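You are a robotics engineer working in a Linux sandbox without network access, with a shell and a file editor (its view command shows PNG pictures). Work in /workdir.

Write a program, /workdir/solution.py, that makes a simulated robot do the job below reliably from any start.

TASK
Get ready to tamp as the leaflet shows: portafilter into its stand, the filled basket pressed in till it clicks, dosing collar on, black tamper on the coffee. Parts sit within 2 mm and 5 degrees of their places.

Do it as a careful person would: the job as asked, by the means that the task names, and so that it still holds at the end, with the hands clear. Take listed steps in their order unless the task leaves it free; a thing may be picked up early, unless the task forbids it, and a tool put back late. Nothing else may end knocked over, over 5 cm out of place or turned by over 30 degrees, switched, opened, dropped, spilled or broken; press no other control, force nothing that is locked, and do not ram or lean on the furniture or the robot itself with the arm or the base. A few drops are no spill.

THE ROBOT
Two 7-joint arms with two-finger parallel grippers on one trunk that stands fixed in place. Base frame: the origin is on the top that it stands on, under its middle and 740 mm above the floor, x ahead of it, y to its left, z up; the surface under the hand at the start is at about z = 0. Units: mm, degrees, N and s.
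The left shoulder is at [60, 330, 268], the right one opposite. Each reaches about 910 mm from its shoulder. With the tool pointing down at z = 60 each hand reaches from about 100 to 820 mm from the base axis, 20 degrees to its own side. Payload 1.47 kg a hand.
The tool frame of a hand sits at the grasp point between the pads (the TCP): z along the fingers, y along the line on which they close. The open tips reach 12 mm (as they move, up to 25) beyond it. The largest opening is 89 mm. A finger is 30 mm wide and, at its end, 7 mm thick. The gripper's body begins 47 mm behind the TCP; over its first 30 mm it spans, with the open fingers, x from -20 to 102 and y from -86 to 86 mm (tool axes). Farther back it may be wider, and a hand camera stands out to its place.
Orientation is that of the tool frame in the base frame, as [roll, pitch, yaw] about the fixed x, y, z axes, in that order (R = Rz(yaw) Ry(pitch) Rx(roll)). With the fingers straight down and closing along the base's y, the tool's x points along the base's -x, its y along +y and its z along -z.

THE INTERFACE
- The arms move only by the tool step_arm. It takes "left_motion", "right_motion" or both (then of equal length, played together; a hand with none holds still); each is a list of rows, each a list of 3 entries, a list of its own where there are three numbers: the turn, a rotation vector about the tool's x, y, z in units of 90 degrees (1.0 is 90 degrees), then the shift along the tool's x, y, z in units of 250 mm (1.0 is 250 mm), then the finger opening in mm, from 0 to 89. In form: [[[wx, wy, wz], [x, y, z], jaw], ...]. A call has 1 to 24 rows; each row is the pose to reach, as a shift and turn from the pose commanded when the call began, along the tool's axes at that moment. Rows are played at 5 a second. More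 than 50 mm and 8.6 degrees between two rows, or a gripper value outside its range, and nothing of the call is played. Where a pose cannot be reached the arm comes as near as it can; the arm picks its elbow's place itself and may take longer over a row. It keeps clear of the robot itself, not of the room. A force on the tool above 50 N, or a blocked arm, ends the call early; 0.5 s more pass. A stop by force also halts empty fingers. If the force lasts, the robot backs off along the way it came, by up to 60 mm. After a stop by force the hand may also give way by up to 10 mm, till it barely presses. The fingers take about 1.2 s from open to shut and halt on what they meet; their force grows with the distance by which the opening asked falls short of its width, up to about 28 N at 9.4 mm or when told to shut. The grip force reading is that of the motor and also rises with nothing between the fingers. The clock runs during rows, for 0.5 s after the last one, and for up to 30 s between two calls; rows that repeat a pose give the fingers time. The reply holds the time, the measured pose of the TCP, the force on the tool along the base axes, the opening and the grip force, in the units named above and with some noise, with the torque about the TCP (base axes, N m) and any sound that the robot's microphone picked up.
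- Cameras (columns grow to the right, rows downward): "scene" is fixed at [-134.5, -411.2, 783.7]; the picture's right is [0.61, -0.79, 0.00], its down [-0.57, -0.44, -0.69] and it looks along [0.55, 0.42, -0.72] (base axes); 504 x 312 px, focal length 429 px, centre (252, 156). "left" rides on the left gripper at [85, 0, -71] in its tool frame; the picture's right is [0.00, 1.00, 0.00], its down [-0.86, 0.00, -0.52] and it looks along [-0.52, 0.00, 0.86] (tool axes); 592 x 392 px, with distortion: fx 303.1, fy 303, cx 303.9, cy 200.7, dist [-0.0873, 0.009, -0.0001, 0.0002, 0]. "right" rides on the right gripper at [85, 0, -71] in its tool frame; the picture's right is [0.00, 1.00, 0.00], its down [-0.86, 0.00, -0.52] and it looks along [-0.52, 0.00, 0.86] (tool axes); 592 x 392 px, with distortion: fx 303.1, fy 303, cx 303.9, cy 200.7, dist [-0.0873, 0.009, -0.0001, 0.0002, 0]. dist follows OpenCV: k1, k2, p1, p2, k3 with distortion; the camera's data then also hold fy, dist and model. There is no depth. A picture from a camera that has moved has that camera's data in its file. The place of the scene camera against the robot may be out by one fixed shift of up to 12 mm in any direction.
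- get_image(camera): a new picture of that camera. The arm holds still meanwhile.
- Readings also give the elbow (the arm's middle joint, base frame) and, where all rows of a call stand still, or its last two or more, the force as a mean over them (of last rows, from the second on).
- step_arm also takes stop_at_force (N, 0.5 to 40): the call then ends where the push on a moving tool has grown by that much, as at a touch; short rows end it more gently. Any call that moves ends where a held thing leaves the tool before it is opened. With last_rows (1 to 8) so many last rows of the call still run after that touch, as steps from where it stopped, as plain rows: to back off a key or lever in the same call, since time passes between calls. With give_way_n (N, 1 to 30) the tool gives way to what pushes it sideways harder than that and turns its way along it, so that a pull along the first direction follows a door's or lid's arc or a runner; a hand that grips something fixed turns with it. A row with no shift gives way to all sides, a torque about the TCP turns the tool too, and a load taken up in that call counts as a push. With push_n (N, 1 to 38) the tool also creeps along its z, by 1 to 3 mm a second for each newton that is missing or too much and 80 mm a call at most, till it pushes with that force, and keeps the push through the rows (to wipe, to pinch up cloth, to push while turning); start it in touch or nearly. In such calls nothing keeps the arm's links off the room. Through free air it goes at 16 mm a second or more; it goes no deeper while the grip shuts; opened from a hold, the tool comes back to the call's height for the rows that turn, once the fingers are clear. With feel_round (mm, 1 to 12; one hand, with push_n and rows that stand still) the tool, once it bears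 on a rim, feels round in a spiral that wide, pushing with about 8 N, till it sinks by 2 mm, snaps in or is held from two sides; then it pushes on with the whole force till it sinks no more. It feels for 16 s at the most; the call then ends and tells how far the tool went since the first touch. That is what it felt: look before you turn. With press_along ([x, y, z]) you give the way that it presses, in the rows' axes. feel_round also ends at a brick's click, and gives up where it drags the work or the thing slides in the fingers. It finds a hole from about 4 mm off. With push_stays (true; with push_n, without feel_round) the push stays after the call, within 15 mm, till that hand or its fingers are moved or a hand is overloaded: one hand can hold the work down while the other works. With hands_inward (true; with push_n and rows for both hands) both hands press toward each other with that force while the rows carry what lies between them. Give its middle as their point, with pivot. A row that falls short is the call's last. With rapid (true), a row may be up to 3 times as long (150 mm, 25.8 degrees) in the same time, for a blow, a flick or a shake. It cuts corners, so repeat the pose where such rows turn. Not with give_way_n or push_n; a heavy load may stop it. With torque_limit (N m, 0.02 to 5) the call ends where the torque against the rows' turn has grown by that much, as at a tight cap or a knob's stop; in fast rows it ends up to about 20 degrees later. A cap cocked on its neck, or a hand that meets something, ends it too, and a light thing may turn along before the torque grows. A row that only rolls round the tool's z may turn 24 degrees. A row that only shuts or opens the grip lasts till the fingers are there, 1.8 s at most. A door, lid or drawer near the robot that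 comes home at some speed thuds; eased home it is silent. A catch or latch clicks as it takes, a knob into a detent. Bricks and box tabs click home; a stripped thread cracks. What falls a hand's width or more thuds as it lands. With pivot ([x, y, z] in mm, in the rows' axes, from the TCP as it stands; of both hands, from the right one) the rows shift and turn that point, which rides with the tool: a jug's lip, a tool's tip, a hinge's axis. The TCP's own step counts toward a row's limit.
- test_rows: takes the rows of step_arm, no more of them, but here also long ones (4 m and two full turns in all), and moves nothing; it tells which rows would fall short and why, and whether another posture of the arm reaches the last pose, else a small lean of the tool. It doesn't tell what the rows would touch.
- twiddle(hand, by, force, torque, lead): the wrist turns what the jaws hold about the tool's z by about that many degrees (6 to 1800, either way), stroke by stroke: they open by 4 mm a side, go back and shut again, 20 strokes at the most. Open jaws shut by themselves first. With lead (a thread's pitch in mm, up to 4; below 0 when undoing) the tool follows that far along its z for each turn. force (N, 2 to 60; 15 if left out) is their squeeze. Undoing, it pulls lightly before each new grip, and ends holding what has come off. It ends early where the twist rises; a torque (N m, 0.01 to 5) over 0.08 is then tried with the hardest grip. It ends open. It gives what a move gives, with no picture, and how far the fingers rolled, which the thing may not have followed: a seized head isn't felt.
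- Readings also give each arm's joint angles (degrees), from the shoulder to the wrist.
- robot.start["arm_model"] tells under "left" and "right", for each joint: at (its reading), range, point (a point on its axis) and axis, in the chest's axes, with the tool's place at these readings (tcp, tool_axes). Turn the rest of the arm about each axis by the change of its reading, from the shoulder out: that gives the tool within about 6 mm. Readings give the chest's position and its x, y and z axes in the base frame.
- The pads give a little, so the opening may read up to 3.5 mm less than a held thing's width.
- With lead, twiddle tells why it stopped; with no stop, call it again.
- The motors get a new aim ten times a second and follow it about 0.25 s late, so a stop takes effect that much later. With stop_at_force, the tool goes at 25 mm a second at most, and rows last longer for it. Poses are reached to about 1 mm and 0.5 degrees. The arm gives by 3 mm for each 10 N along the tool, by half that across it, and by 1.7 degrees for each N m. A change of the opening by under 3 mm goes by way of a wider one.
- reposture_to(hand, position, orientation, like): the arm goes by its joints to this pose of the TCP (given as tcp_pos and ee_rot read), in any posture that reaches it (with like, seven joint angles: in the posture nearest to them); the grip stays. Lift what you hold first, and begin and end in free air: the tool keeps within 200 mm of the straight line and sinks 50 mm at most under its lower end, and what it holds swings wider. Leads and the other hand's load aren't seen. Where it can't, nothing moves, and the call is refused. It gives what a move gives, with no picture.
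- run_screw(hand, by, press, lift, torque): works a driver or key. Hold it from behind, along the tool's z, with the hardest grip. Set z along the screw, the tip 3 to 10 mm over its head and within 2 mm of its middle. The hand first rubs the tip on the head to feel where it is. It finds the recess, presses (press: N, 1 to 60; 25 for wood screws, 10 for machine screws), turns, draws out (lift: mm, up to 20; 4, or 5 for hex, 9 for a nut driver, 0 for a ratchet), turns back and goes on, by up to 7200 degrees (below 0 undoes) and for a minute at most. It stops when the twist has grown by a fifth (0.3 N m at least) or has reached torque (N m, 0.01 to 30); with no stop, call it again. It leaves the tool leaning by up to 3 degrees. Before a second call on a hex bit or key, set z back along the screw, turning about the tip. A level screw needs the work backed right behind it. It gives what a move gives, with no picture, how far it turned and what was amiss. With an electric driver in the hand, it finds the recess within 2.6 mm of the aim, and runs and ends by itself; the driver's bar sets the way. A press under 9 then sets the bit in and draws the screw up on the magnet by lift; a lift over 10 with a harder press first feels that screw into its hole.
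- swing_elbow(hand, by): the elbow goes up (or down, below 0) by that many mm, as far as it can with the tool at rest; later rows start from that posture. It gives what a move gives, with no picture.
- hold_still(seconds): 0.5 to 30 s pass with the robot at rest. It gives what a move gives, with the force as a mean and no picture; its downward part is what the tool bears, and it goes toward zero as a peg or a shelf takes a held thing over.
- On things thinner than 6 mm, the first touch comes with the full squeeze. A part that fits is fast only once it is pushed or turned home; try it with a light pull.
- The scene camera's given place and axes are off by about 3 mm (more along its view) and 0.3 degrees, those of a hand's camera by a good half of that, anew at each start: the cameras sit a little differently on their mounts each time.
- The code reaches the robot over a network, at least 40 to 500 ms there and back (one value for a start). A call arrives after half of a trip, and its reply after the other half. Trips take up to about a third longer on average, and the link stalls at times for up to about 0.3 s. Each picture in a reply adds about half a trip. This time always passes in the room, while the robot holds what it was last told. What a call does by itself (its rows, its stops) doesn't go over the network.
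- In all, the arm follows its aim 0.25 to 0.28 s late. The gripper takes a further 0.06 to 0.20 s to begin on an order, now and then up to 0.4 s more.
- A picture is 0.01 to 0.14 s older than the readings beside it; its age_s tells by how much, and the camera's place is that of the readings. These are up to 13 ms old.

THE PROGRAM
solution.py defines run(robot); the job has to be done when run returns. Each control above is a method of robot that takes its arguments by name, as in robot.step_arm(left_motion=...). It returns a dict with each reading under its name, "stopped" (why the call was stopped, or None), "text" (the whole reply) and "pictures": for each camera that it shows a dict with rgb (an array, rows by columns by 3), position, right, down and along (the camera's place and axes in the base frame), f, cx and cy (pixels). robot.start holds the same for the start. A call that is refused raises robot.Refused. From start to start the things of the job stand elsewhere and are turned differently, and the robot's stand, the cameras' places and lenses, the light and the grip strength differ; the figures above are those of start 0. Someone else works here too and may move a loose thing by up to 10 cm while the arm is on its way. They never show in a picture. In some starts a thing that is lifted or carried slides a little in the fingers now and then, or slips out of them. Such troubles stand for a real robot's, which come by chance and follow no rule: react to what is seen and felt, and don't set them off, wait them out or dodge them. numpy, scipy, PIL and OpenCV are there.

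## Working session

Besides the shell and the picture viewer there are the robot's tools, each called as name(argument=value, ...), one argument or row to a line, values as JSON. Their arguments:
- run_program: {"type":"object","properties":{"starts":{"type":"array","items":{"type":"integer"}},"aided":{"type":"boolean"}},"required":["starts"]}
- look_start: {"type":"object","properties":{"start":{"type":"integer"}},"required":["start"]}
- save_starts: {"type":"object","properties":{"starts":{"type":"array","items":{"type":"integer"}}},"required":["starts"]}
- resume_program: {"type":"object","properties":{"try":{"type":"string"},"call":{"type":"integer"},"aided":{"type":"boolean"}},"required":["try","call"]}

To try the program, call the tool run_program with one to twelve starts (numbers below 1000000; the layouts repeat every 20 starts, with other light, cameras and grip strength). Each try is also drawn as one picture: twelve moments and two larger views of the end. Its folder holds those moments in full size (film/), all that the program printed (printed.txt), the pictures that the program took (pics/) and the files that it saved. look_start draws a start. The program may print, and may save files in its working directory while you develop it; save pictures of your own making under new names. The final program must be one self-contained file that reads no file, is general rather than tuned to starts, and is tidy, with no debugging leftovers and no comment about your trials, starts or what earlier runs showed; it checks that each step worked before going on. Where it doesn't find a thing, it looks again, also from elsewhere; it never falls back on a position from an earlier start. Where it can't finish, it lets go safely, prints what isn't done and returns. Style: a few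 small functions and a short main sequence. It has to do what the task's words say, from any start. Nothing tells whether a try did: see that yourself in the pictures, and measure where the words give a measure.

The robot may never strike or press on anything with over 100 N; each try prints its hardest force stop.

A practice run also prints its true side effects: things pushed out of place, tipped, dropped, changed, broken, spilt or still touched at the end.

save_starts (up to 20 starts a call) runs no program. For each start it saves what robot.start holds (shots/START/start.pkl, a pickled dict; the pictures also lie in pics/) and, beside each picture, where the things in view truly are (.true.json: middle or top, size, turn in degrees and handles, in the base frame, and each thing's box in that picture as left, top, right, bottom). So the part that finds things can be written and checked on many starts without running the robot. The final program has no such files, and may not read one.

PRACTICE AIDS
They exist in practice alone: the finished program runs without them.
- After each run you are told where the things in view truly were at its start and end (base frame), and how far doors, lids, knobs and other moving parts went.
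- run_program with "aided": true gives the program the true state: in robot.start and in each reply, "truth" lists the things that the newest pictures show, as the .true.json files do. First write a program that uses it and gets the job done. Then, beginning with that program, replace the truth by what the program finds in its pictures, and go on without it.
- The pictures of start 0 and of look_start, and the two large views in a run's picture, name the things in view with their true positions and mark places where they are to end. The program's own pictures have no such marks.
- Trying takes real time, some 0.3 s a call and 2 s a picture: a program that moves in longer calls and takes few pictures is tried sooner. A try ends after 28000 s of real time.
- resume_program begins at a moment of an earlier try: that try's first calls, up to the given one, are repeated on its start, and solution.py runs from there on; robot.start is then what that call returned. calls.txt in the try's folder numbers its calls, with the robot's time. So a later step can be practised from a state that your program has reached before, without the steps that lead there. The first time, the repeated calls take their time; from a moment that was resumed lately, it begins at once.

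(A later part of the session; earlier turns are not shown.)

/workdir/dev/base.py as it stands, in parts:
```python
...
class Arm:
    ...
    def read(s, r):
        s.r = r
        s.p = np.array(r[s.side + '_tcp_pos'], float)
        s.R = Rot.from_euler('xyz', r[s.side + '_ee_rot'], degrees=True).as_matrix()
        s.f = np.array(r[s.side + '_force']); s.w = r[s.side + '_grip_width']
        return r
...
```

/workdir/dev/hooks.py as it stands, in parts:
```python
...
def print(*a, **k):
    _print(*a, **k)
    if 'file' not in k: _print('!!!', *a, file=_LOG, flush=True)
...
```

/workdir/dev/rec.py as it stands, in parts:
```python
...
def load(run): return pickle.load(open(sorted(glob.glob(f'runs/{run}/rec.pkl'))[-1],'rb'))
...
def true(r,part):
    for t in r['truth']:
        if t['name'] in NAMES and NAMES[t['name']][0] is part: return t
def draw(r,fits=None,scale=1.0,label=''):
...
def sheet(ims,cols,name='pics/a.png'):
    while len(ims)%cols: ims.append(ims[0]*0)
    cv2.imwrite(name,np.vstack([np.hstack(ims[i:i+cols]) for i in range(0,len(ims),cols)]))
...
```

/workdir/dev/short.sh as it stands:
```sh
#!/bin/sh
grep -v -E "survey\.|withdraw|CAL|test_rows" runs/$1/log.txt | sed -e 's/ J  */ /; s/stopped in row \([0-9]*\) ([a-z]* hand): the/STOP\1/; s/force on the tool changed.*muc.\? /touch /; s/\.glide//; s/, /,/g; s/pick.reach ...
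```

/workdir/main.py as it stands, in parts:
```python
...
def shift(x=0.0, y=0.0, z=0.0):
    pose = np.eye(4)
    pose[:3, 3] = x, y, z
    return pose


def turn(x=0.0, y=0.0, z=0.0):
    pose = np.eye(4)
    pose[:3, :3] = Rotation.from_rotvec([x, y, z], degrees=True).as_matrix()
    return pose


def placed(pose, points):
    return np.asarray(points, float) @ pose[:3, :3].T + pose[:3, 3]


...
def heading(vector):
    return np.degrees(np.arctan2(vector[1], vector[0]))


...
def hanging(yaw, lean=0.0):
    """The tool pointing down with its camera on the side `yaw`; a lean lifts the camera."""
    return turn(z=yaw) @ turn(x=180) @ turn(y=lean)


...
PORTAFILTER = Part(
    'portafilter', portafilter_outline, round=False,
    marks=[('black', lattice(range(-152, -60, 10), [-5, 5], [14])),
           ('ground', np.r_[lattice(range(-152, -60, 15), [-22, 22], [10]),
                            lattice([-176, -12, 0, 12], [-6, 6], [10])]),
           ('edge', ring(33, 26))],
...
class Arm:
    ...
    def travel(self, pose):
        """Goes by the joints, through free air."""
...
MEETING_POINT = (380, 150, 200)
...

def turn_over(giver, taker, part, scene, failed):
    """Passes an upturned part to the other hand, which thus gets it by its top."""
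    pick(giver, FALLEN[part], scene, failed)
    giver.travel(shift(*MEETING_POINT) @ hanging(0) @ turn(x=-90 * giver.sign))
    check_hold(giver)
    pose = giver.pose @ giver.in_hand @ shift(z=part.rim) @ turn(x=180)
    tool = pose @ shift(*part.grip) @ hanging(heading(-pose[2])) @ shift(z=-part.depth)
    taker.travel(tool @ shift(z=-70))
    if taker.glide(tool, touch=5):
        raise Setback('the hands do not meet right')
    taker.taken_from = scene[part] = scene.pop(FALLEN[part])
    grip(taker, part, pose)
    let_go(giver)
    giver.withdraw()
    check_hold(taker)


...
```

```bash
cd /workdir && sh dev/short.sh 026_start46 | grep -v -E "SEARCH.*(stand|empty|collar|tamper)" | cut -c1-175 | sed -e 's/fetch.//; s/turn_over/TO/' | head -100
```

```text
   SEARCH [0,1] filled basket None
   SEARCH [0,1] upturned basket [ 101.4 -193.3    3.5] ERR None
17 206.3 hover_over.travel r [101.6,-190.1,157.6] [176.9,13.9,44.1] F [-0.4,0.3,-0.6] w 88.8 [67,-57,2,169,4,82,22]  
   FIT hover_over [2] upturned basket 1.37 [  98.2 -190.2    2.8] tilt 1.0 moved [4.5 2.9] ERR None
21 212.3 descend r [107.2,-180.8,68.3] [-180.0,15.1,45.0] F [-0.1,1.2,0.3] w 88.8 
   FIT reach_round [3] upturned basket 0.53 [  97.8 -190.7    0.5] tilt 1.9 moved [2.4 1.1] ERR None
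   FIT reach_round [2,3] upturned basket 0.50 [  97.8 -190.7    0.3] tilt 2.1 moved [2.6 1.2] ERR None
24 217.5 descend r [100.3,-188.7,28.5] [-179.6,14.3,44.9] F [0.5,-1.1,0.7] w 88.8 
25 219.8 pick.grip.set_jaw r [100.2,-188.6,29.0] [-179.2,14.1,45.1] F [0.3,0.0,1.0] w 60.6 
   FIT check_hold [4] upturned basket 0.46 [  97.  -191.5   -0.5] tilt 1.2 moved [1.4 1.2] ERR None
28 223.5 pick.lift.rise r [99.1,-189.1,144.5] [-179.2,14.0,45.1] F [-0.1,0.8,-0.7] w 60.6 
   FIT check_hold [5] upturned basket 0.54 [  95.9 -192.   114.7] tilt 1.1 moved [0.3 0.3] ERR None
31 226.8 TO.travel.carry r [46.4,-170.9,159.4] [-156.4,32.1,55.1] F [-0.6,0.3,-0.8] w 60.6 
32 229.0 TO.travel.carry r [44.1,-42.5,172.5] [-123.1,26.4,59.0] F [-0.3,0.7,0.0] w 60.6 
33 231.7 TO.travel.carry r [165.2,104.8,187.5] [-100.8,10.4,39.7] F [0.2,0.6,-0.3] w 58.7 
34 234.8 TO.travel.carry r [380.6,149.4,199.9] [-89.9,0.1,0.0] F [-0.8,0.8,-0.3] w 58.7 
35 240.2 TO.travel r [356.8,144.9,213.9] [-89.9,0.2,6.5] F [-0.3,-0.1,-0.2] w 25.1 [43,15,-6,134,118,76,-63] stopped (right hand): the held thing left the tool; t
!!! filled basket: the upturned basket is not in the hand
   SEARCH [6,7] filled basket [163.3 384.    2.8] ERR [1.2 1.  2.8 0.  0.5]
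   SEARCH [6,7] upturned basket None
47 268.2 hover_over.travel l [167.2,386.9,162.1] [179.5,23.6,29.8] F [1.2,0.6,0.2] w 88.2 [-28,-50,-1,166,0,88,1]  
   FIT hover_over [8] filled basket 1.58 [163.9 384.2   1.4] tilt 0.3 moved [1.5 0.8] ERR [1.9 1.2 1.4 0.  0.3]
51 274.4 descend l [181.6,393.5,70.6] [-179.9,23.8,30.1] F [0.5,-0.1,0.3] w 88.2 
   FIT reach_round [9] filled basket 0.64 [162.9 383.6  -0. ] tilt 0.6 moved [1.9 0.4] ERR [ 1.   0.5 -0.   0.   0.6]
   FIT reach_round [8,9] filled basket 0.65 [163.4 383.9   0.5] tilt 0.1 moved [1.1 0.2] ERR [1.4 0.9 0.5 0.  0.1]
54 278.1 descend l [168.6,385.9,34.4] [-179.9,23.8,30.1] F [-1.0,-0.3,-0.7] w 88.2 
55 280.5 pick.grip.set_jaw l [168.5,386.0,34.5] [-179.9,23.8,30.1] F [1.0,0.2,0.9] w 68.7 
   FIT check_hold [10] filled basket 0.62 [163.2 383.   -0.1] tilt 0.5 moved [1.2 0.4] ERR [ 0.1 -0.1 -0.1  0.   0.5]
58 284.1 pick.lift.rise l [168.3,387.6,118.5] [-179.9,23.5,30.2] F [0.5,-0.1,0.1] w 0.1 STOP8 held thing left the tool; the comman 
!!! filled basket: the filled basket is not in the hand
   SEARCH [11,12] filled basket [164.2 383.7   3.7] ERR [2.3 1.5 3.6 0.  4.1]
   SEARCH [11,12] upturned basket None
70 311.4 hover_over.travel l [167.0,384.8,162.7] [179.5,23.8,14.7] F [-0.4,-0.3,-0.1] w 88.3 [-22,-51,0,166,-2,89,-7]  
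   FIT hover_over [13] filled basket 1.46 [164.6 383.1   3.1] tilt 2.1 moved [0.9 2.1] ERR [3.2 1.  3.1 0.  2.1]
74 317.5 descend l [185.0,387.5,71.8] [-179.9,25.9,15.2] F [-0.7,-0.2,-0.3] w 88.3 
   FIT reach_round [14] filled basket 0.61 [164.  382.5   1. ] tilt 1.1 moved [2.3 1. ] ERR [2.8 0.4 1.  0.  1.1]
   FIT reach_round [13,14] filled basket 0.62 [163.3 382.3   0.9] tilt 0.5 moved [2.8 1.6] ERR [2.2 0.2 0.9 0.  0.5]
77 321.4 descend l [167.8,383.3,36.0] [-179.9,27.6,15.1] F [-0.3,0.5,0.4] w 88.3 
78 323.4 pick.grip.set_jaw l [168.3,383.6,36.1] [-180.0,27.6,15.1] F [-0.8,-0.7,0.7] w 68.9 
   FIT check_hold [15] filled basket 0.65 [161.9 381.9  -0.4] tilt 0.8 moved [2.  0.4] ERR [ 0.8 -0.2 -0.4  0.   0.8]
81 327.3 pick.lift.rise l [168.3,383.4,150.7] [-180.0,27.6,15.1] F [0.6,0.0,-0.3] w 68.6 
   FIT check_hold [16] filled basket 0.64 [161.9 381.8 113.8] tilt 0.8 moved [0.1 1.3] ERR [ 0.1 -0.2 -0.2  0.  -0.2]
84 330.5 aim.travel.carry l [241.1,337.8,157.9] [179.9,21.8,28.2] F [0.2,-1.3,-0.8] w 68.6 
85 332.1 aim.travel.carry l [303.9,272.3,166.1] [178.1,19.6,42.9] F [-0.5,-0.4,-0.1] w 66.3 ['heard: thud']
86 333.2 aim.travel.carry l [312.9,259.1,168.6] [177.5,20.3,45.4] F [-0.1,-0.1,0.5] w 0.0 STOP3 held thing left the tool; the comman 
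!!! filled basket: the filled basket is not in the hand
   SEARCH [17,18] filled basket None
   SEARCH [17,18] upturned basket [180.9 226.7   3.3] ERR None
98 357.6 hover_over.travel l [182.1,224.5,157.5] [-175.0,8.7,0.7] F [0.0,0.3,0.2] w 88.4 [38,-57,0,169,2,78,38]  
   FIT hover_over [19] upturned basket 1.50 [180.6 222.3   0.6] tilt 3.6 moved [5.2 4.6] ERR None
102 363.6 descend l [185.4,222.8,66.4] [-179.6,8.3,0.1] F [-0.5,-0.7,1.6] w 88.4 
   FIT reach_round [20] upturned basket 0.57 [179.2 222.3  -0.6] tilt 1.9 moved [1.8 1.7] ERR None
   FIT reach_round [19,20] upturned basket 0.55 [179.8 222.2   0.1] tilt 2.3 moved [0.9 1.4] ERR None
105 366.1 descend l [185.2,222.5,64.8] [-179.7,8.4,0.1] F [-0.2,0.2,-0.3] w 88.4 ["left hand out of reach,approached as far as the arm can: row 1 (row 1: the arm would meet th
106 367.0 descend l [185.2,222.5,64.8] [-179.8,8.4,0.1] F [-0.1,-0.1,-0.2] w 88.4 ["left hand out of reach,approached as far as the arm can: row 1 (row 1: the arm would meet t
107 367.9 descend l [185.2,222.5,64.8] [-179.8,8.4,0.1] F [0.6,0.6,-0.5] w 88.4 ["left hand out of reach,approached as far as the arm can: row 1 (row 1: the arm would meet the
108 368.8 descend l [185.2,222.5,64.8] [-179.8,8.4,0.1] F [0.3,0.0,-0.8] w 88.4 ["left hand out of reach,approached as far as the arm can: row 1 (row 1: the arm would meet the
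109 369.7 descend l [185.2,222.5,64.8] [-179.8,8.4,0.1] F [-0.6,0.1,-0.3] w 88.4 ["left hand out of reach,approached as far as the arm can: row 1 (row 1: the arm would meet th
!!! filled basket: the fingers do not get round the upturned basket
112 379.9 hover_over.travel l [181.7,222.8,154.6] [-179.9,-13.5,-165.0] F [-0.2,-0.4,-0.5] w 88.4 [27,-58,1,171,10,78,-141]  
   FIT hover_over [21] upturned basket 1.46 [177.9 221.7  -0.2] tilt 1.1 moved [2.  2.9] ERR None
116 386.1 descend l [190.2,226.7,64.4] [-179.2,-16.9,-165.2] F [0.2,0.6,-0.3] w 88.4 
   FIT reach_round [22] upturned basket 0.51 [178.1 222.1   0.1] tilt 1.2 moved [0.5 1.3] ERR None
   FIT reach_round [21,22] upturned basket 0.47 [178.3 222.   -0.5] tilt 0.9 moved [0.6 0.8] ERR None
119 389.9 descend l [181.5,223.3,28.8] [-179.8,-17.1,-165.0] F [0.5,-0.2,-0.1] w 88.4 
120 392.1 pick.grip.set_jaw l [181.6,223.4,28.9] [-179.7,-17.1,-165.0] F [0.1,-0.1,0.1] w 61.0 
   FIT check_hold [23] upturned basket 0.48 [177.3 222.3   1.7] tilt 3.5 moved [2.4 2.8] ERR None
123 395.8 pick.lift.rise l [182.6,222.8,141.9] [-179.8,-17.1,-165.0] F [0.0,-0.6,-0.6] w 61.0 
   FIT check_hold [24] upturned basket 0.46 [178.2 222.  114.5] tilt 3.7 moved [0.3 0.4] ERR None
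126 399.4 TO.travel.carry l [173.8,186.0,155.9] [166.3,-35.5,-123.8] F [0.4,-0.1,0.0] w 61.0 
127 401.7 TO.travel.carry l [205.7,145.1,171.7] [134.8,-39.6,-72.3] F [-0.6,0.1,1.1] w 61.0 
128 403.7 TO.travel.carry l [279.8,125.0,185.2] [106.6,-24.9,-28.4] F [0.4,0.0,-0.4] w 61.0 
129 405.8 TO.travel.carry l [380.7,151.4,199.4] [89.8,-0.1,-0.1] F [0.3,0.3,-0.5] w 61.0 
130 407.1 TO.travel l [379.5,150.5,199.9] [89.9,-0.2,-0.1] F [0.7,-0.8,-1.0] w 61.0 [-13,7,0,149,78,95,-67]  
   FIT check_hold [25] upturned basket 0.46 [374.7 121.3 200.2] tilt 90.4 moved [2.1 2.7] ERR None
133 412.4 TO.travel r [354.7,42.7,200.6] [164.4,89.7,-119.7] F [-0.6,-0.1,0.2] w 88.7 [22,0,11,157,135,73,16]  
134 415.9 TO r [371.0,110.1,200.8] [165.4,89.7,-118.7] F [-1.3,-0.2,0.5] w 88.7 
135 417.9 TO.grip.set_jaw r [371.1,109.6,200.8] [166.7,89.7,-117.5] F [0.4,0.5,1.3] w 68.5 
136 419.8 TO.let_go.set_jaw l [380.0,150.1,199.9] [89.9,-0.2,-0.1] F [-0.3,-0.6,-0.6] w 82.2 
137 421.3 TO.let_go l [378.9,195.0,200.0] [89.9,-0.2,0.0] F [-0.6,0.4,0.3] w 82.2 
138 422.4 TO.let_go.set_jaw l [378.8,194.7,200.0] [89.9,-0.2,-0.1] F [0.0,0.0,1.0] w 88.6 
   FIT check_hold [26] filled basket 0.42 [380.6 144.8 199.1] tilt 89.8 moved [0.9 1.1] ERR [-0.3  0.1 -0.9  0.  -0.2]
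143 430.6 aim.travel.carry r [286.8,169.5,192.8] [127.1,76.2,-125.1] F [0.2,-0.3,-0.4] w 68.5 
144 432.5 aim.travel.carry r [247.4,171.4,185.1] [143.2,52.9,-89.3] F [0.2,-0.6,-0.5] w 68.5 
145 434.4 aim.travel.carry r [281.8,157.9,177.9] [156.6,24.1,-74.5] F [0.3,-0.2,-0.1] w 68.5 
146 436.3 aim.travel.carry r [370.2,169.0,171.4] [-179.9,-0.2,-75.8] F [0.4,-0.2,0.6] w 68.5 
147 437.2 put.aim.travel r [370.4,168.8,169.6] [180.0,-0.1,-75.8] F [0.1,-0.1,0.4] w 68.5 [58,25,0,93,0,62,134]  
   FIT check_hold [27] filled basket 0.65 [371.7 167.9 133.2] tilt 3.0 moved [0.6 3.1] ERR [ 0.1 -0.   0.2  0.   0. ]
   FIT aim [27] portafilter 0.54 [383.6 114.8  40.1] tilt 0.0 moved [0.9 0.2] ERR [ 0.6 -0.5  0.1  0.1  0. ]
150 442.1 put.lower r [384.0,115.9,133.3] [177.2,0.8,-76.2] F [-1.1,0.2,0.0] w 68.5 
151 443.8 put.lower r [383.4,115.8,110.2] [177.2,0.8,-76.1] F [0.5,0.6,-1.0] w 68.5 
   FIT check_hold [28] filled basket 0.68 [382.8 116.   73. ] tilt 0.9 moved [1.2 0.9] ERR [-0.1  0.8 -1.   0.  -0.1]
154 446.2 put.lower r [383.7,115.9,110.4] [177.5,0.1,-76.2] F [-0.6,-0.3,0.4] w 68.5 
155 451.8 put.lower r [384.5,115.7,85.3] [177.5,0.0,-76.2] F [0.2,-0.3,0.2] w 68.5 STOP24 force on the tool changed by as mu 
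156 453.1 put.lower r [384.6,115.9,85.3] [177.5,0.0,-76.2] F [-0.9,-0.9,1.0] w 68.5 STOP3 touch 
   FIT check_hold [29] filled basket 0.65 [383.7 114.8  48.2] tilt 0.4 moved [0.3 0.2] ERR [-0.3 -0.3 -0.8  0.  -0.6]
159 455.9 put.let_go.set_jaw r [384.0,115.4,85.4] [177.6,0.0,-76.2] F [0.4,0.3,-0.3] w 88.3 
160 457.4 put.let_go r [386.5,115.6,130.3] [177.6,0.1,-76.2] F [0.9,0.5,0.0] w 88.3 
161 458.3 put.let_go.set_jaw r [386.2,115.7,129.9] [177.6,0.0,-76.2] F [0.3,0.6,-0.4] w 88.3 
   FIT inspect [30] filled basket 0.71 [383.2 114.7  44.4] tilt 0.7 moved [0.5 0.7] ERR [ 0.2  0.5 -0.6  0.   0.7]
```

View /workdir/runs/026_start46/film.png

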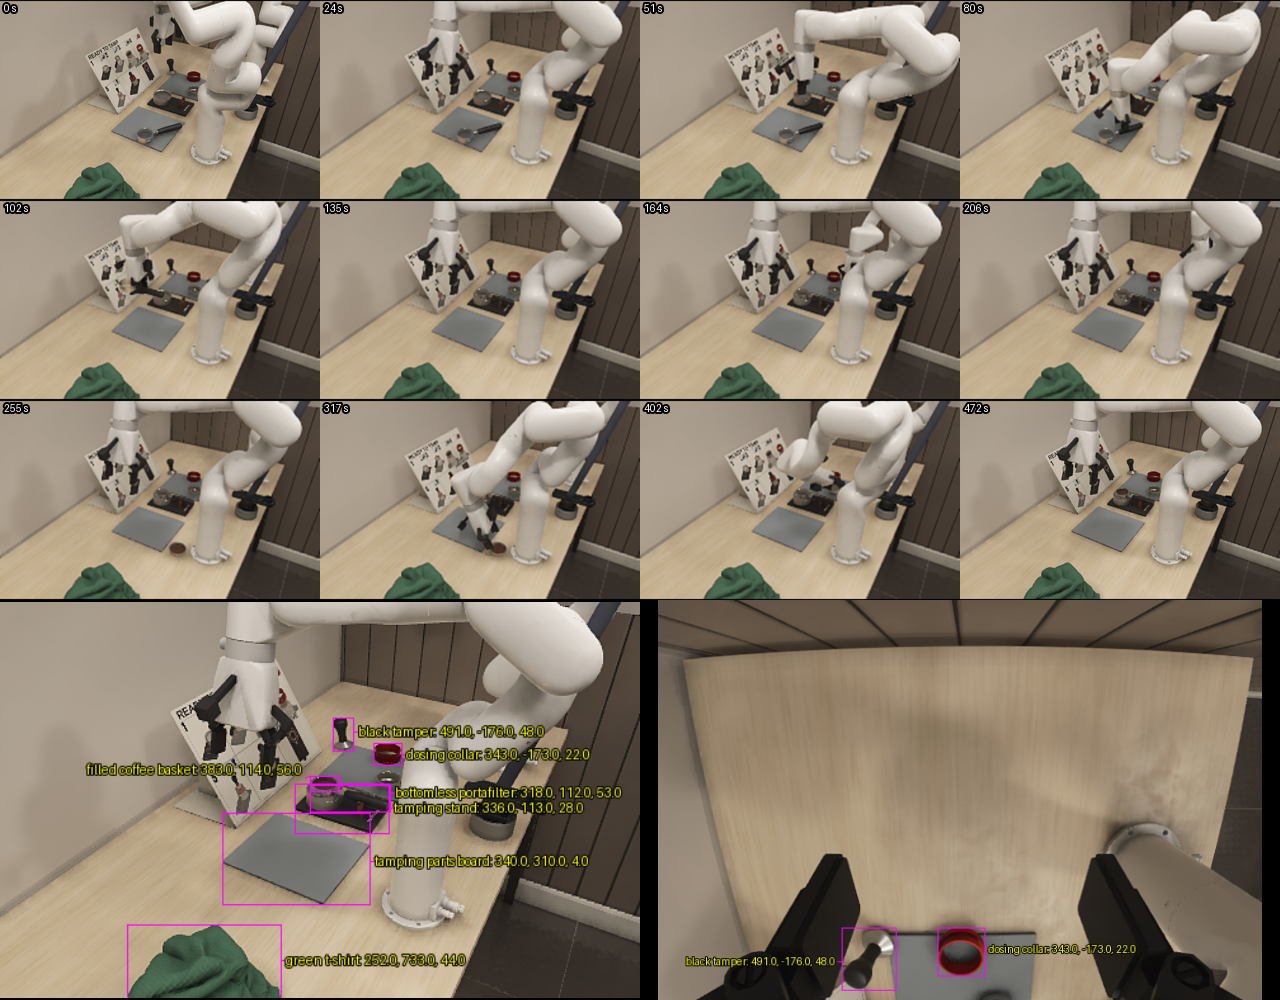

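```bash
cd /workdir && python3 - <<'E'
s=open('main.py').read()
def rep(a,b,n=1):
    global s
    assert s.count(a)==n,(a,s.count(a)); s=s.replace(a,b)
rep("""    giver.travel(shift(*MEETING_POINT) @ hanging(0) @ turn(x=-90 * giver.sign))
""","""    for roll in (0, -90 * giver.sign):
        giver.travel(shift(*MEETING_POINT) @ hanging(0) @ turn(x=roll))
""")
open('main.py','w').write(s)
E
cat dev/e3.py; cat main.py dev/model.py dev/e6.py dev/hooks.py > solution.py; python3 -c "import solution"; rm -f log.txt
```

```text
def run(robot):
    robot.start.setdefault('arm_model', MODEL)
    arms, scene = [Arm(robot, 'left'), Arm(robot, 'right')], {}
    for arm in arms:
        arm.withdraw(); arm.calibrate()
    print(install(arms, TAMPER, scene))
    for arm in arms: arm.withdraw()
```

resume_program(
  try="025_start46",
  call=101,
  aided=true,
)

```text
start 46: the program ran to its end; ended at 306 s after 84 calls; force stops 0; side effects: none; picture: runs/027_start46/film.png
truly, at the start (base frame, mm): tamping stand middle [336.0, 113.0, 28.0], turned -88.0 degrees; bottomless portafilter middle [273.0, 329.0, 21.0], turned -37.0 degrees; dosing collar middle [343.0, -173.0, 22.0], turned -114.0 degrees; black tamper middle [491.0, -176.0, 48.0], turned -50.0 degrees; filled coffee basket middle [225.0, -152.0, 20.0], turned 126.0 degrees; tamping fittings board middle [341.0, -90.0, 4.0], turned -89.0 degrees; empty filter basket middle [280.0, -39.0, 20.0], turned -89.0 degrees; tamping leaflet middle [614.0, 95.0, 133.0], turned -88.0 degrees; tamping parts board middle [340.0, 310.0, 4.0], turned -90.0 degrees
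truly, at the end (base frame, mm): tamping stand middle [336.0, 113.0, 28.0], turned -88.0 degrees; bottomless portafilter middle [318.0, 113.0, 53.0], turned -88.0 degrees; dosing collar middle [343.0, -173.0, 22.0], turned -114.0 degrees; black tamper middle [491.0, -176.0, 48.0], turned -50.0 degrees; filled coffee basket middle [384.0, 115.0, 56.0], turned -13.0 degrees; tamping parts board middle [340.0, 310.0, 4.0], turned -90.0 degrees; green t-shirt middle [252.0, 733.0, 44.0], its own corners (two of the hem, then the upper outer ends) [[244.0, 827.0, 4.0], [271.0, 723.0, 2.0], [123.0, 814.0, 12.0], [312.0, 802.0, 1.0]], the middle of its top edge [220.0, 623.0, 4.0], 12% lying open
True
```

```bash
cd /workdir && sh dev/short.sh 027_start46 | grep -E "turn_over|aim.travel" | cut -c1-150 | sed -e 's/fetch.//; s/turn_over/TO/' | head -30;  cat main.py dev/model.py dev/e3.py dev/hooks.py > solution.py; python3 -c "import solution"; rm -f log.txt
```

```text
34 228.4 TO.travel.carry r [146.6,-106.5,159.6] [174.4,10.2,74.8] F [0.4,0.6,-0.3] w 60.4 
35 230.3 TO.travel.carry r [207.3,-13.6,173.2] [172.1,4.2,48.1] F [1.0,-0.7,0.7] w 60.4 
36 232.4 TO.travel.carry r [285.3,78.6,186.3] [174.6,-0.1,24.5] F [-0.1,-0.2,-0.3] w 60.4 
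37 234.3 TO.travel.carry r [380.6,149.5,200.7] [-179.6,0.0,-0.1] F [0.7,0.8,-1.0] w 60.4 
38 235.8 TO.travel r [379.8,150.0,200.2] [-179.9,0.0,0.0] F [0.2,0.8,-1.3] w 60.4 [56,22,1,93,0,65,57]  
39 237.7 TO.travel.carry r [302.2,145.9,199.7] [-161.7,23.5,14.7] F [0.4,-0.3,-1.1] w 60.4 
40 239.3 TO.travel.carry r [267.4,164.1,199.6] [-129.1,26.6,29.3] F [0.7,0.6,-0.8] w 60.4 
41 241.2 TO.travel.carry r [298.6,176.7,199.3] [-103.5,14.5,24.5] F [0.1,-0.2,-0.9] w 60.4 
42 243.2 TO.travel.carry r [380.5,149.3,199.2] [-90.0,-0.2,0.0] F [-0.2,-0.3,-0.9] w 60.4 
43 244.3 TO.travel r [380.3,149.5,200.5] [-90.0,-0.2,0.1] F [0.0,-0.2,-1.3] w 60.4 [36,18,3,133,125,72,-67]  
46 248.1 TO.travel l [405.6,256.7,200.3] [177.6,89.3,72.5] F [0.0,0.1,-0.8] w 88.2 [-24,23,-1,124,55,110,26]  
47 251.6 TO l [387.4,188.1,199.3] [179.7,89.3,74.6] F [0.1,-0.1,0.4] w 88.2 
48 253.6 TO.grip.set_jaw l [387.5,188.4,199.2] [-179.2,89.3,75.8] F [1.2,0.2,0.6] w 67.8 
49 254.9 TO.let_go.set_jaw r [380.4,149.4,200.2] [-90.0,-0.2,0.1] F [-1.0,-0.4,-0.8] w 82.1 
50 256.4 TO.let_go r [378.8,104.9,200.3] [-90.1,-0.2,0.0] F [-0.1,0.2,0.7] w 82.1 
51 257.6 TO.let_go.set_jaw r [378.8,105.2,200.3] [-90.0,-0.2,0.0] F [0.0,0.5,-0.4] w 88.7 
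56 265.7 aim.travel.carry l [336.2,160.2,191.2] [-138.2,58.6,99.2] F [0.0,0.1,-0.2] w 67.8 
57 267.6 aim.travel.carry l [325.1,154.5,183.2] [-145.0,30.4,85.9] F [0.2,0.8,0.6] w 67.8 
58 269.3 aim.travel.carry l [348.1,129.5,175.1] [-159.5,8.4,78.2] F [0.8,0.2,0.1] w 67.8 
59 270.8 aim.travel.carry l [370.9,59.2,167.4] [-180.0,-1.2,76.4] F [-0.2,0.1,-1.1] w 67.8 
60 272.3 put.aim.travel l [370.1,59.3,167.2] [-180.0,-1.2,76.4] F [0.2,-0.1,0.4] w 67.8 [38,-6,3,134,-1,52,118]  
```

resume_program(
  try="018_start27",
  call=213,
  aided=true,
)

```text
start 27: the program ran to its end; ended at 513 s after 98 calls; force stops 0; side effects: none; picture: runs/028_start27/film.png
truly, at the start (base frame, mm): tamping stand middle [301.0, 6.0, 28.0], turned 103.0 degrees; bottomless portafilter middle [240.0, 248.0, 21.0], turned 26.0 degrees; dosing collar middle [430.0, -167.0, 22.0], turned 41.0 degrees; black tamper middle [341.0, -304.0, 52.0], turned -163.0 degrees; filled coffee basket middle [218.0, -299.0, 20.0], turned 178.0 degrees; tamping leaflet middle [608.0, -17.0, 133.0], turned -93.0 degrees; tamping parts board middle [332.0, 227.0, 4.0], turned -83.0 degrees; tamping fittings board middle [350.0, -209.0, 4.0], turned -95.0 degrees; empty filter basket middle [295.0, -152.0, 20.0], turned -95.0 degrees
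truly, at the end (base frame, mm): tamping stand middle [301.0, 6.0, 28.0], turned 103.0 degrees; bottomless portafilter middle [318.0, 9.0, 53.0], turned 103.0 degrees; dosing collar middle [255.0, -5.0, 75.0], turned 39.0 degrees; black tamper middle [255.0, -6.0, 100.0], turned -65.0 degrees; green t-shirt middle [252.0, 633.0, 44.0], its own corners (two of the hem, then the upper outer ends) [[244.0, 727.0, 4.0], [271.0, 623.0, 2.0], [123.0, 714.0, 12.0], [312.0, 702.0, 1.0]], the middle of its top edge [220.0, 523.0, 4.0], 12% lying open; tamping parts board middle [332.0, 227.0, 4.0], turned -83.0 degrees; tamping fittings board middle [350.0, -209.0, 4.0], turned -95.0 degrees
tamper: the tamper is not where it was expected
tamper: the tamper is not where it was expected
True
```

```bash
cd /workdir && sh dev/short.sh 028_start27 | grep -v -E "SEARCH.*(stand|empty|collar)" | cut -c1-150 | sed -e 's/fetch.//; s/reach_round.//' | head -42
```

```text
   SEARCH [0,1] tamper [ 176.3 -488.4    8.5] ERR [  4.8  35.7  27.3   0.  -84.1]
   SEARCH [0,1] toppled tamper None
15 369.5 hover_over.travel r [185.9,-476.1,216.0] [-175.6,-3.7,75.6] F [-0.1,0.0,-1.0] w 0.0 [-49,-55,-1,159,0,81,-125]  
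   FIT hover_over [2] toppled tamper 1.34 [ 163.3 -493.1   -1.9] tilt 2.3 moved [9.7 7.1] ERR None
   SEARCH [2] tamper None
   SEARCH [2] toppled tamper [ 163.3 -493.1   -1.9] ERR None
!!! tamper: the tamper is not where it was expected
20 385.2 stand_up.hover_over.travel r [162.7,-494.1,155.9] [178.6,-4.2,119.3] F [-0.3,-0.3,0.8] w 88.8 [-41,-57,-19,169,-14,71,-165]  
   FIT hover_over [3] toppled tamper 1.28 [ 164.3 -491.7   -1.2] tilt 2.2 moved [1.9 1.7] ERR None
24 390.9 stand_up.descend r [164.0,-496.3,69.4] [178.2,-4.7,117.8] F [-0.2,-0.4,-1.0] w 66.1 
   FIT [4] toppled tamper 0.57 [ 164.6 -491.7   -0.1] tilt 2.3 moved [1.2 0.3] ERR None
   FIT [3,4] toppled tamper 0.57 [ 164.4 -491.7   -0. ] tilt 2.2 moved [1.2 0.4] ERR None
27 394.6 stand_up.descend r [164.2,-492.8,33.2] [178.2,-4.8,118.3] F [0.4,-0.1,0.2] w 66.1 
28 396.6 stand_up.set_jaw r [164.0,-492.7,33.2] [178.2,-4.8,118.3] F [-0.9,-1.4,0.7] w 40.7 
29 397.9 stand_up r [167.0,-500.0,50.0] [178.2,-4.9,118.3] F [-0.4,0.6,-0.9] w 40.7 
30 399.3 stand_up r [172.0,-509.7,64.4] [178.2,-4.9,118.3] F [-0.3,0.2,-0.7] w 40.7 
31 400.8 stand_up r [178.3,-523.8,75.3] [178.2,-4.9,118.3] F [0.2,0.6,-1.1] w 40.7 
32 402.2 stand_up r [186.4,-538.5,82.6] [178.2,-4.8,118.3] F [0.3,-0.4,-1.7] w 40.7 
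33 403.6 stand_up r [195.4,-555.4,86.1] [178.2,-4.8,118.3] F [-0.2,0.2,3.2] w 40.7 
34 405.0 stand_up r [204.8,-573.2,84.5] [178.1,-4.6,118.3] F [2.0,-0.9,4.3] w 40.2 
35 407.1 stand_up.set_jaw r [204.9,-573.3,84.5] [178.2,-4.7,118.3] F [0.3,-0.2,0.9] w 89.0 
36 409.5 stand_up.rise r [204.7,-570.3,201.6] [178.2,-4.6,118.4] F [0.6,-0.1,-0.9] w 89.0 
37 411.0 hover_over.travel r [210.6,-576.2,210.2] [-179.9,4.0,89.8] F [0.6,-0.7,-0.7] w 89.0 [-54,-39,-3,154,-4,62,-144]  
   FIT hover_over [5] tamper 1.53 [ 212.8 -581.5    0. ] tilt 0.1 moved [5.4 0.1] ERR [-0.2 -1.6  0.   0.   0.1]
41 416.8 descend r [212.7,-578.2,122.1] [-180.0,4.1,89.9] F [-0.8,0.2,0.0] w 65.8 
   FIT [6] tamper 0.05 [ 216.1 -579.8   -1.4] tilt 0.7 moved [3.9 0.5] ERR [58.7 82.8 -1.4  0.   0.7]
!!! tamper: the tamper is not where it was expected
   SEARCH [7,8] tamper [ 156.2 -664.6   10.5] ERR [ 7.8  8.7  8.4  0.  17.9]
   SEARCH [7,8] toppled tamper None
55 448.7 hover_over.travel r [172.5,-646.6,215.4] [-168.9,6.3,88.0] F [1.1,-0.7,0.5] w 88.8 [-60,-26,-3,144,-16,62,-142]  
   FIT hover_over [9] tamper 1.26 [ 156.3 -663.4    7.5] tilt 9.8 moved [3.2 8.4] ERR [3.1 6.  6.8 0.  9.8]
58 451.4 hover_over.travel r [163.8,-651.7,215.1] [-175.0,4.5,88.1] F [0.2,-0.5,-0.5] w 88.8 [-65,-27,-3,145,-9,60,-151]  
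   FIT hover_over [10] tamper 1.35 [ 156.8 -664.3    1.5] tilt 1.0 moved [6.1 8.9] ERR [-0.  -0.6  1.5  0.   1. ]
61 454.0 hover_over.travel r [157.0,-661.8,210.5] [-179.7,4.8,87.7] F [1.0,0.0,0.7] w 88.8 [-69,-27,-3,146,-4,56,-158]  
   FIT hover_over [11] tamper 1.42 [ 156.8 -663.9    0.2] tilt 0.3 moved [1.4 1. ] ERR [-0.4 -0.8  0.2  0.   0.3]
65 459.8 descend r [156.3,-659.8,122.7] [179.6,4.1,87.7] F [-0.4,-0.2,-0.4] w 65.5 
   FIT [12] tamper 0.55 [ 156.7 -663.1    0.8] tilt 1.1 moved [1.  1.2] ERR [-0.2 -0.9  0.8  0.   1.1]
   FIT [11,12] tamper 0.58 [ 156.6 -663.4    1. ] tilt 0.3 moved [1.  0.5] ERR [-0.2 -0.5  1.   0.   0.3]
68 463.6 descend r [156.5,-662.1,84.5] [-180.0,3.7,88.2] F [-0.8,-0.1,0.5] w 65.5 
69 465.6 pick.grip.set_jaw r [157.0,-662.5,84.4] [-179.8,3.9,87.8] F [0.3,-0.1,-0.2] w 40.5 
   FIT check_hold [13] tamper 0.54 [ 156.6 -663.5    1.3] tilt 0.4 moved [0.4 0.1] ERR [-0.1 -0.7  1.3  0.   0.4]
72 469.2 pick.lift.rise r [157.6,-663.0,198.2] [-179.7,3.9,87.8] F [0.5,0.6,-2.4] w 40.5 
```

```bash
cd /workdir && python3 - <<'E'
import sys; sys.path.insert(0,'dev')
from rec import *
A=[]
for run in sorted(r[5:] for r in glob.glob('runs/02[35]_*')):
    R=load(run); out=[]; T={}; row={}
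    for r in R:
        for t in r['truth']: T[t['name']]=t
        for f in r['fits']:
            if f['who'] in('inspect','centre') and f['sup']>.34:
                s=T['tamping stand']; F=shift(*s['centre'][:2])@turn(z=s['yaw']+90)@shift(47.7)
                p=T['bottomless portafilter']; P=shift(*p['centre'][:2])@turn(z=p['yaw']+90)@shift(65)
                row[f['part'][:4]]=(placed(inv(F),P[:3,3])[:2],placed(inv(F),f['pose'][:3,3])[:2])
    print(run[-7:],' | '.join(f'{k} {v[0]}'+(f' est{v[1]}' if k in('tamp','port') else '') for k,v in row.items()))
    if len(row)==4 and 'dosi' in row: A.append([row[k][0] for k in ('port','fill','dosi','tamp')])
A=np.array(A); print(len(A),np.sqrt((A**2).mean(0)).round(2).tolist())
E
```

```text
start56 tamp [-0.2 -0.4] est[ 1.1 -0.1] | port [0.  1.7] est[1.4 0.8] | fill [-0.2  0.8] | dosi [-0.2  0.8]
start57 tamp [-1.7  0.5] est[-1.1  0.7] | port [-0.7  1.4] est[-0.2  0.2] | fill [-1.7  0.5] | dosi [-1.7  0.5]
start58 tamp [-0.7 -1.3] est[1.1 0.2] | port [-0.7 -0.3] est[-0.2 -1.3] | fill [-0.7 -0.3] | dosi [-0.7 -0.3]
start59 tamp [1.  0.1] est[0.9 0.3] | port [0.2 1.2] est[0.9 0. ] | fill [1.  0.1] | dosi [1.  0.1]
start60 tamp [ 1.  -0.1] est[1.3 0.2] | port [ 1.  -0.1] est[1.4 0.6] | fill [ 1.  -0.1] | dosi [ 1.  -0.1]
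start61 tamp [0.3 0.3] est[0.8 0.4] | port [-0.7  0.4] est[0.5 0. ] | fill [0.3 0.4] | dosi [0.3 0.4]
start62 tamp [0.8 0.8] est[1.1 2.9] | port [-0.2  1.1] est[0.7 0.6] | fill [0.8 0.8] | dosi [0.8 0.8]
start63 tamp [-0.8 -1.4] est[-1.9 -1.2] | port [-0.8 -1.4] est[-0.1 -1.4] | fill [-0.8 -1.4] | dosi [-0.8 -1.4]
start64 tamp [-0.7 -1.2] est[ 0.6 -2.6] | port [-0.7 -1.2] est[ 0.2 -1. ] | fill [-0.7 -1.2] | dosi [-0.7 -1.2]
start65 tamp [0.2 2.2] est[1.4 3.4] | port [-0.7  1.1] est[-0.1  0.5] | fill [0.2 2.2] | dosi [0.2 2.2]
start66 tamp [0.3 1.7] est[2.  0.9] | port [0.3 0.7] est[0.5 1.3] | fill [0.3 1.7] | dosi [0.3 1.7]
start67 tamp [-0.9  1.1] est[-1.7  1. ] | port [-0.9  1.1] est[ 0.  -0.2] | fill [-0.9  1.1] | dosi [-0.9  1.1]
start27 tamp [-1.1 -1. ] est[-1.6 -0.6] | port [-1.1  0.2] est[-0.5  0.1] | fill [-1.4 -2. ] | dosi [-1.4 -2. ]
start45 tamp [0.3 1. ] est[2.4 0.2] | port [ 0.3 -0.1] est[ 1.2 -0.4] | fill [ 0.3 -0.1] | dosi [0.3 1. ]
start46 tamp [-0.7  0.6] est[0.1 0.5] | port [-0.7  0.6] est[0.2 0.5]
start58 tamp [-0.7 -0.2] est[0.5 1. ] | port [-1.7 -0.2] est[-0.9 -1.6] | fill [-0.7 -0.2] | dosi [-0.7 -0.2]
start68 tamp [-0.7 -0.4] est[-1.6 -1.6] | port [-0.7  0.6] est[-0.3  0.5] | fill [-0.7 -0.4] | dosi [-0.7 -0.4]
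start69 tamp [0.2 1.2] est[1.9 2.1] | port [0.2 0.1] est[1.1 0.9] | fill [0.2 1.2] | dosi [0.2 1.2]
start70 tamp [0.3 0.6] est[1.  0.6] | port [-0.7  0.6] est[ 0.2 -0.3] | fill [0.3 0.6] | dosi [0.3 0.6]
start71 tamp [1.3 0. ] est[2.2 2. ] | port [1.3 0. ] est[1.4 0.9] | fill [1.3 0. ] | dosi [1.3 0. ]
start72 tamp [-1.  -1.8] est[-1.7  0.4] | port [-0.1  0.5] est[1.  0.7] | fill [-0.1  0.5] | dosi [-0.1  0.5]
start73 tamp [-1.  -1.3] est[ 1.1 -0.1] | port [-0.8 -0. ] est[-0.3  0.4] | fill [-0.8  1.1] | dosi [-0.8  1.1]
start74 tamp [0.  0.5] est[1.9 1.5] | port [0.  0.5] est[0.6 1. ] | fill [0.  0.5] | dosi [0.  0.5]
start75 tamp [-0.7 -0.6] est[-0.1 -1.4] | port [-1.7 -0.7] est[-0.6 -1.3] | fill [-1.7 -0.7] | dosi [-0.7 -0.6]
23 [[0.82, 0.83], [0.85, 0.98], [0.79, 1.0], [0.8, 1.04]]
```

```bash
cd /workdir && ls dev; cat dev/e4.py 2>/dev/null | head -40; cut -c1-150 runs/022_start22/printed.txt | head -40
```

```text
acc.py
base.py
basket_views.pkl
build.sh
cam.py
col.py
collar_views.pkl
e1.py
e2.py
e3.py
e4.py
e5.py
e6.py
exp_head.py
hooks.py
last.py
lg.sh
m2.py
main_v1.py
main_v2.py
main_v3.py
meas.py
model.py
mont.py
rec.py
short.sh
sum.py
t_col.py
t_form.py
t_form2.py
t_form3.py
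t_ho.py
t_insp.py
t_rel.py
t_rim.py
t_rim2.py
t_rim3.py
t_s2.py
t_search.py
t_sight.py
t_tilt.py
t_top.py
t_up.py
t_up2.py

def run(robot):
    robot = Guard(robot); arm = Arm(robot, 'left'); arm.jaw = 0.0
    def rel(tag):
        T = {t['name']: t for t in robot.get_image(camera='left')['truth']}
        s, p = T['tamping stand'], T['bottomless portafilter']
        F = shift(*s['centre'][:2]) @ turn(z=s['yaw'] + 90) @ shift(47.7)
        P = shift(*p['centre'][:2]) @ turn(z=p['yaw'] + 90)
        print(tag, 'stand', s['centre'], s['yaw'], 'mid', placed(inv(F), P[:3, 3])[:2] + [65, 0], 'head', placed(inv(F), (P @ shift(65))[:3, 3])[:2], 'yaw', p['yaw'] - s['yaw'], 'z', p['centre'][2], p['tilt'])
        return F
    F = rel('start'); arm.rise(1.5)
    for way in ([1, 0, 0], [-1, 0, 0], [0, 1, 0], [0, -1, 0]):
        for k in range(4):
            arm.glide(shift(*F[:3, :3] @ way * (6 if k == 0 else 2.3)) @ arm.told, pace=1.5)
            rel(f'{way} {k} F {arm.force:.1f}')
start stand [302.0, 57.0, 28.0] -77.0 mid [-0.91  1.13] head [-0.92  2.26] yaw 1.0 z 53.0 0
[1, 0, 0] 0 F 10.4 stand [302.0, 57.0, 28.0] -77.0 mid [1.04 0.68] head [1.04 0.68] yaw 0.0 z 55.0 1
[1, 0, 0] 1 F 13.2 stand [302.0, 57.0, 28.0] -77.0 mid [2.01 0.45] head [2.01 0.45] yaw 0.0 z 54.0 0
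[1, 0, 0] 2 F 13.7 stand [304.0, 58.0, 28.0] -77.0 mid [2.01 0.45] head [2.01 0.45] yaw 0.0 z 54.0 0
[1, 0, 0] 3 F 13.5 stand [312.0, 60.0, 28.0] -77.0 mid [ 0.81 -0.3 ] head [ 0.81 -0.3 ] yaw 0.0 z 54.0 1
[-1, 0, 0] 0 F 7.2 stand [312.0, 60.0, 28.0] -77.0 mid [-2.34 -0.6 ] head [-2.35  0.54] yaw 1.0 z 54.0 1
[-1, 0, 0] 1 F 10.9 stand [312.0, 60.0, 28.0] -77.0 mid [-2.34 -0.6 ] head [-2.35  0.54] yaw 1.0 z 54.0 1
[-1, 0, 0] 2 F 11.9 stand [310.0, 59.0, 28.0] -77.0 mid [-2.11  0.38] head [-2.11  0.38] yaw 0.0 z 54.0 1
[-1, 0, 0] 3 F 12.5 stand [308.0, 59.0, 28.0] -77.0 mid [-3.31 -0.37] head [-3.31 -0.37] yaw 0.0 z 55.0 1
[0, 1, 0] 0 F 12.3 stand [307.0, 59.0, 28.0] -77.0 mid [-2.86  1.58] head [-2.87  0.44] yaw -1.0 z 56.0 1
[0, 1, 0] 1 F 13.3 stand [303.0, 61.0, 28.0] -78.0 mid [-2.68  2.2 ] head [-2.72 -0.07] yaw -2.0 z 57.0 2
[0, 1, 0] 2 F 13.0 stand [302.0, 62.0, 28.0] -78.0 mid [-2.68  2.2 ] head [-2.72 -0.07] yaw -2.0 z 57.0 2
[0, 1, 0] 3 F 12.4 stand [301.0, 62.0, 28.0] -79.0 mid [-1.54  2.64] head [-1.55  1.51] yaw -1.0 z 58.0 2
[0, -1, 0] 0 F 9.5 stand [301.0, 62.0, 28.0] -79.0 mid [-2.71  1.85] head [-2.72  0.72] yaw -1.0 z 56.0 1
[0, -1, 0] 1 F 7.0 stand [301.0, 62.0, 28.0] -79.0 mid [-2.71  1.85] head [-2.72  0.72] yaw -1.0 z 55.0 1
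[0, -1, 0] 2 F 4.7 stand [301.0, 62.0, 28.0] -79.0 mid [-2.71  1.85] head [-2.72  0.72] yaw -1.0 z 55.0 1
[0, -1, 0] 3 F 13.0 stand [301.0, 62.0, 28.0] -79.0 mid [-2.3  -1.28] head [-2.34  0.99] yaw 2.0 z 53.0 1
```

```bash
cd /workdir && python3 - <<'E'
import sys; sys.path.insert(0,'dev')
from rec import *
L=[]
for run in sorted(r[5:] for r in glob.glob('runs/02[135]_*')):
    for i,r in enumerate(load(run)):
        for f in r['fits']:
            if f['who']=='aim' and f['part']=='portafilter' and f['sup']>.34:
                t=true(r,PORTAFILTER); P=shift(*t['centre'])@turn(z=t['yaw']+90)@shift(65,0,-13)
                e=(inv(P)@f['pose']); g=inv(P)@f['guess']; eye=placed(inv(P),r['origin'])
                L.append((norm(e[:2,3]),run,i,e[:3,3],heading(e[:,0]),g[:2,3],heading(eye),f['sup']))
L.sort(key=lambda l:-l[0])
for l in L[:8]: print(l[1],l[2],'err',l[3],f'yaw {l[4]:.1f}','guess err',l[5],f'eye {l[6]:.0f} sup {l[7]:.2f}')
print('rms fit',np.sqrt(np.mean([l[3][:2]**2 for l in L],0)).round(2).tolist(),'rms guess',np.sqrt(np.mean([l[5]**2 for l in L if norm(l[5])<6],0)).round(2).tolist(),'mean',np.mean([l[3][:2] for l in L],0).round(2).tolist())
ims=[]
for l in L[:4]:
    r=load(l[1])[l[2]]; ims.append(draw(r,[f for f in r['fits'] if f['who']=='aim'],1.0,l[1][-7:]))
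sheet(ims,2)
E
```

```text
021_start53 17 err [ 2.7  1.4 -0.3] yaw 0.3 guess err [0.8 1.1] eye 73 sup 0.45
023_start67 17 err [-1.4 -2.4 -0.3] yaw -1.7 guess err [ 0.9 -1.4] eye -149 sup 0.42
023_start62 17 err [2.7 0.5 0.8] yaw -0.7 guess err [ 0.8 -0.5] eye 12 sup 0.41
023_start65 19 err [2.  1.9 0.2] yaw 0.4 guess err [ 0.6 -0.6] eye 59 sup 0.42
023_start59 20 err [ 2.2 -0.9 -0.2] yaw -0.2 guess err [ 0.7 -1.2] eye -68 sup 0.48
025_start58 17 err [ 2.3 -0.1  0.5] yaw -0.1 guess err [ 0.8 -1.5] eye 88 sup 0.48
021_start51 18 err [ 1.9 -1.1 -2.3] yaw -0.2 guess err [ 0.6 -0.3] eye -75 sup 0.47
021_start46 31 err [ 1.2  1.3 -0.4] yaw 0.5 guess err [0.6 0.8] eye -74 sup 0.50
rms fit [1.22, 0.88] rms guess [0.85, 0.77] mean [0.82, -0.02]
```

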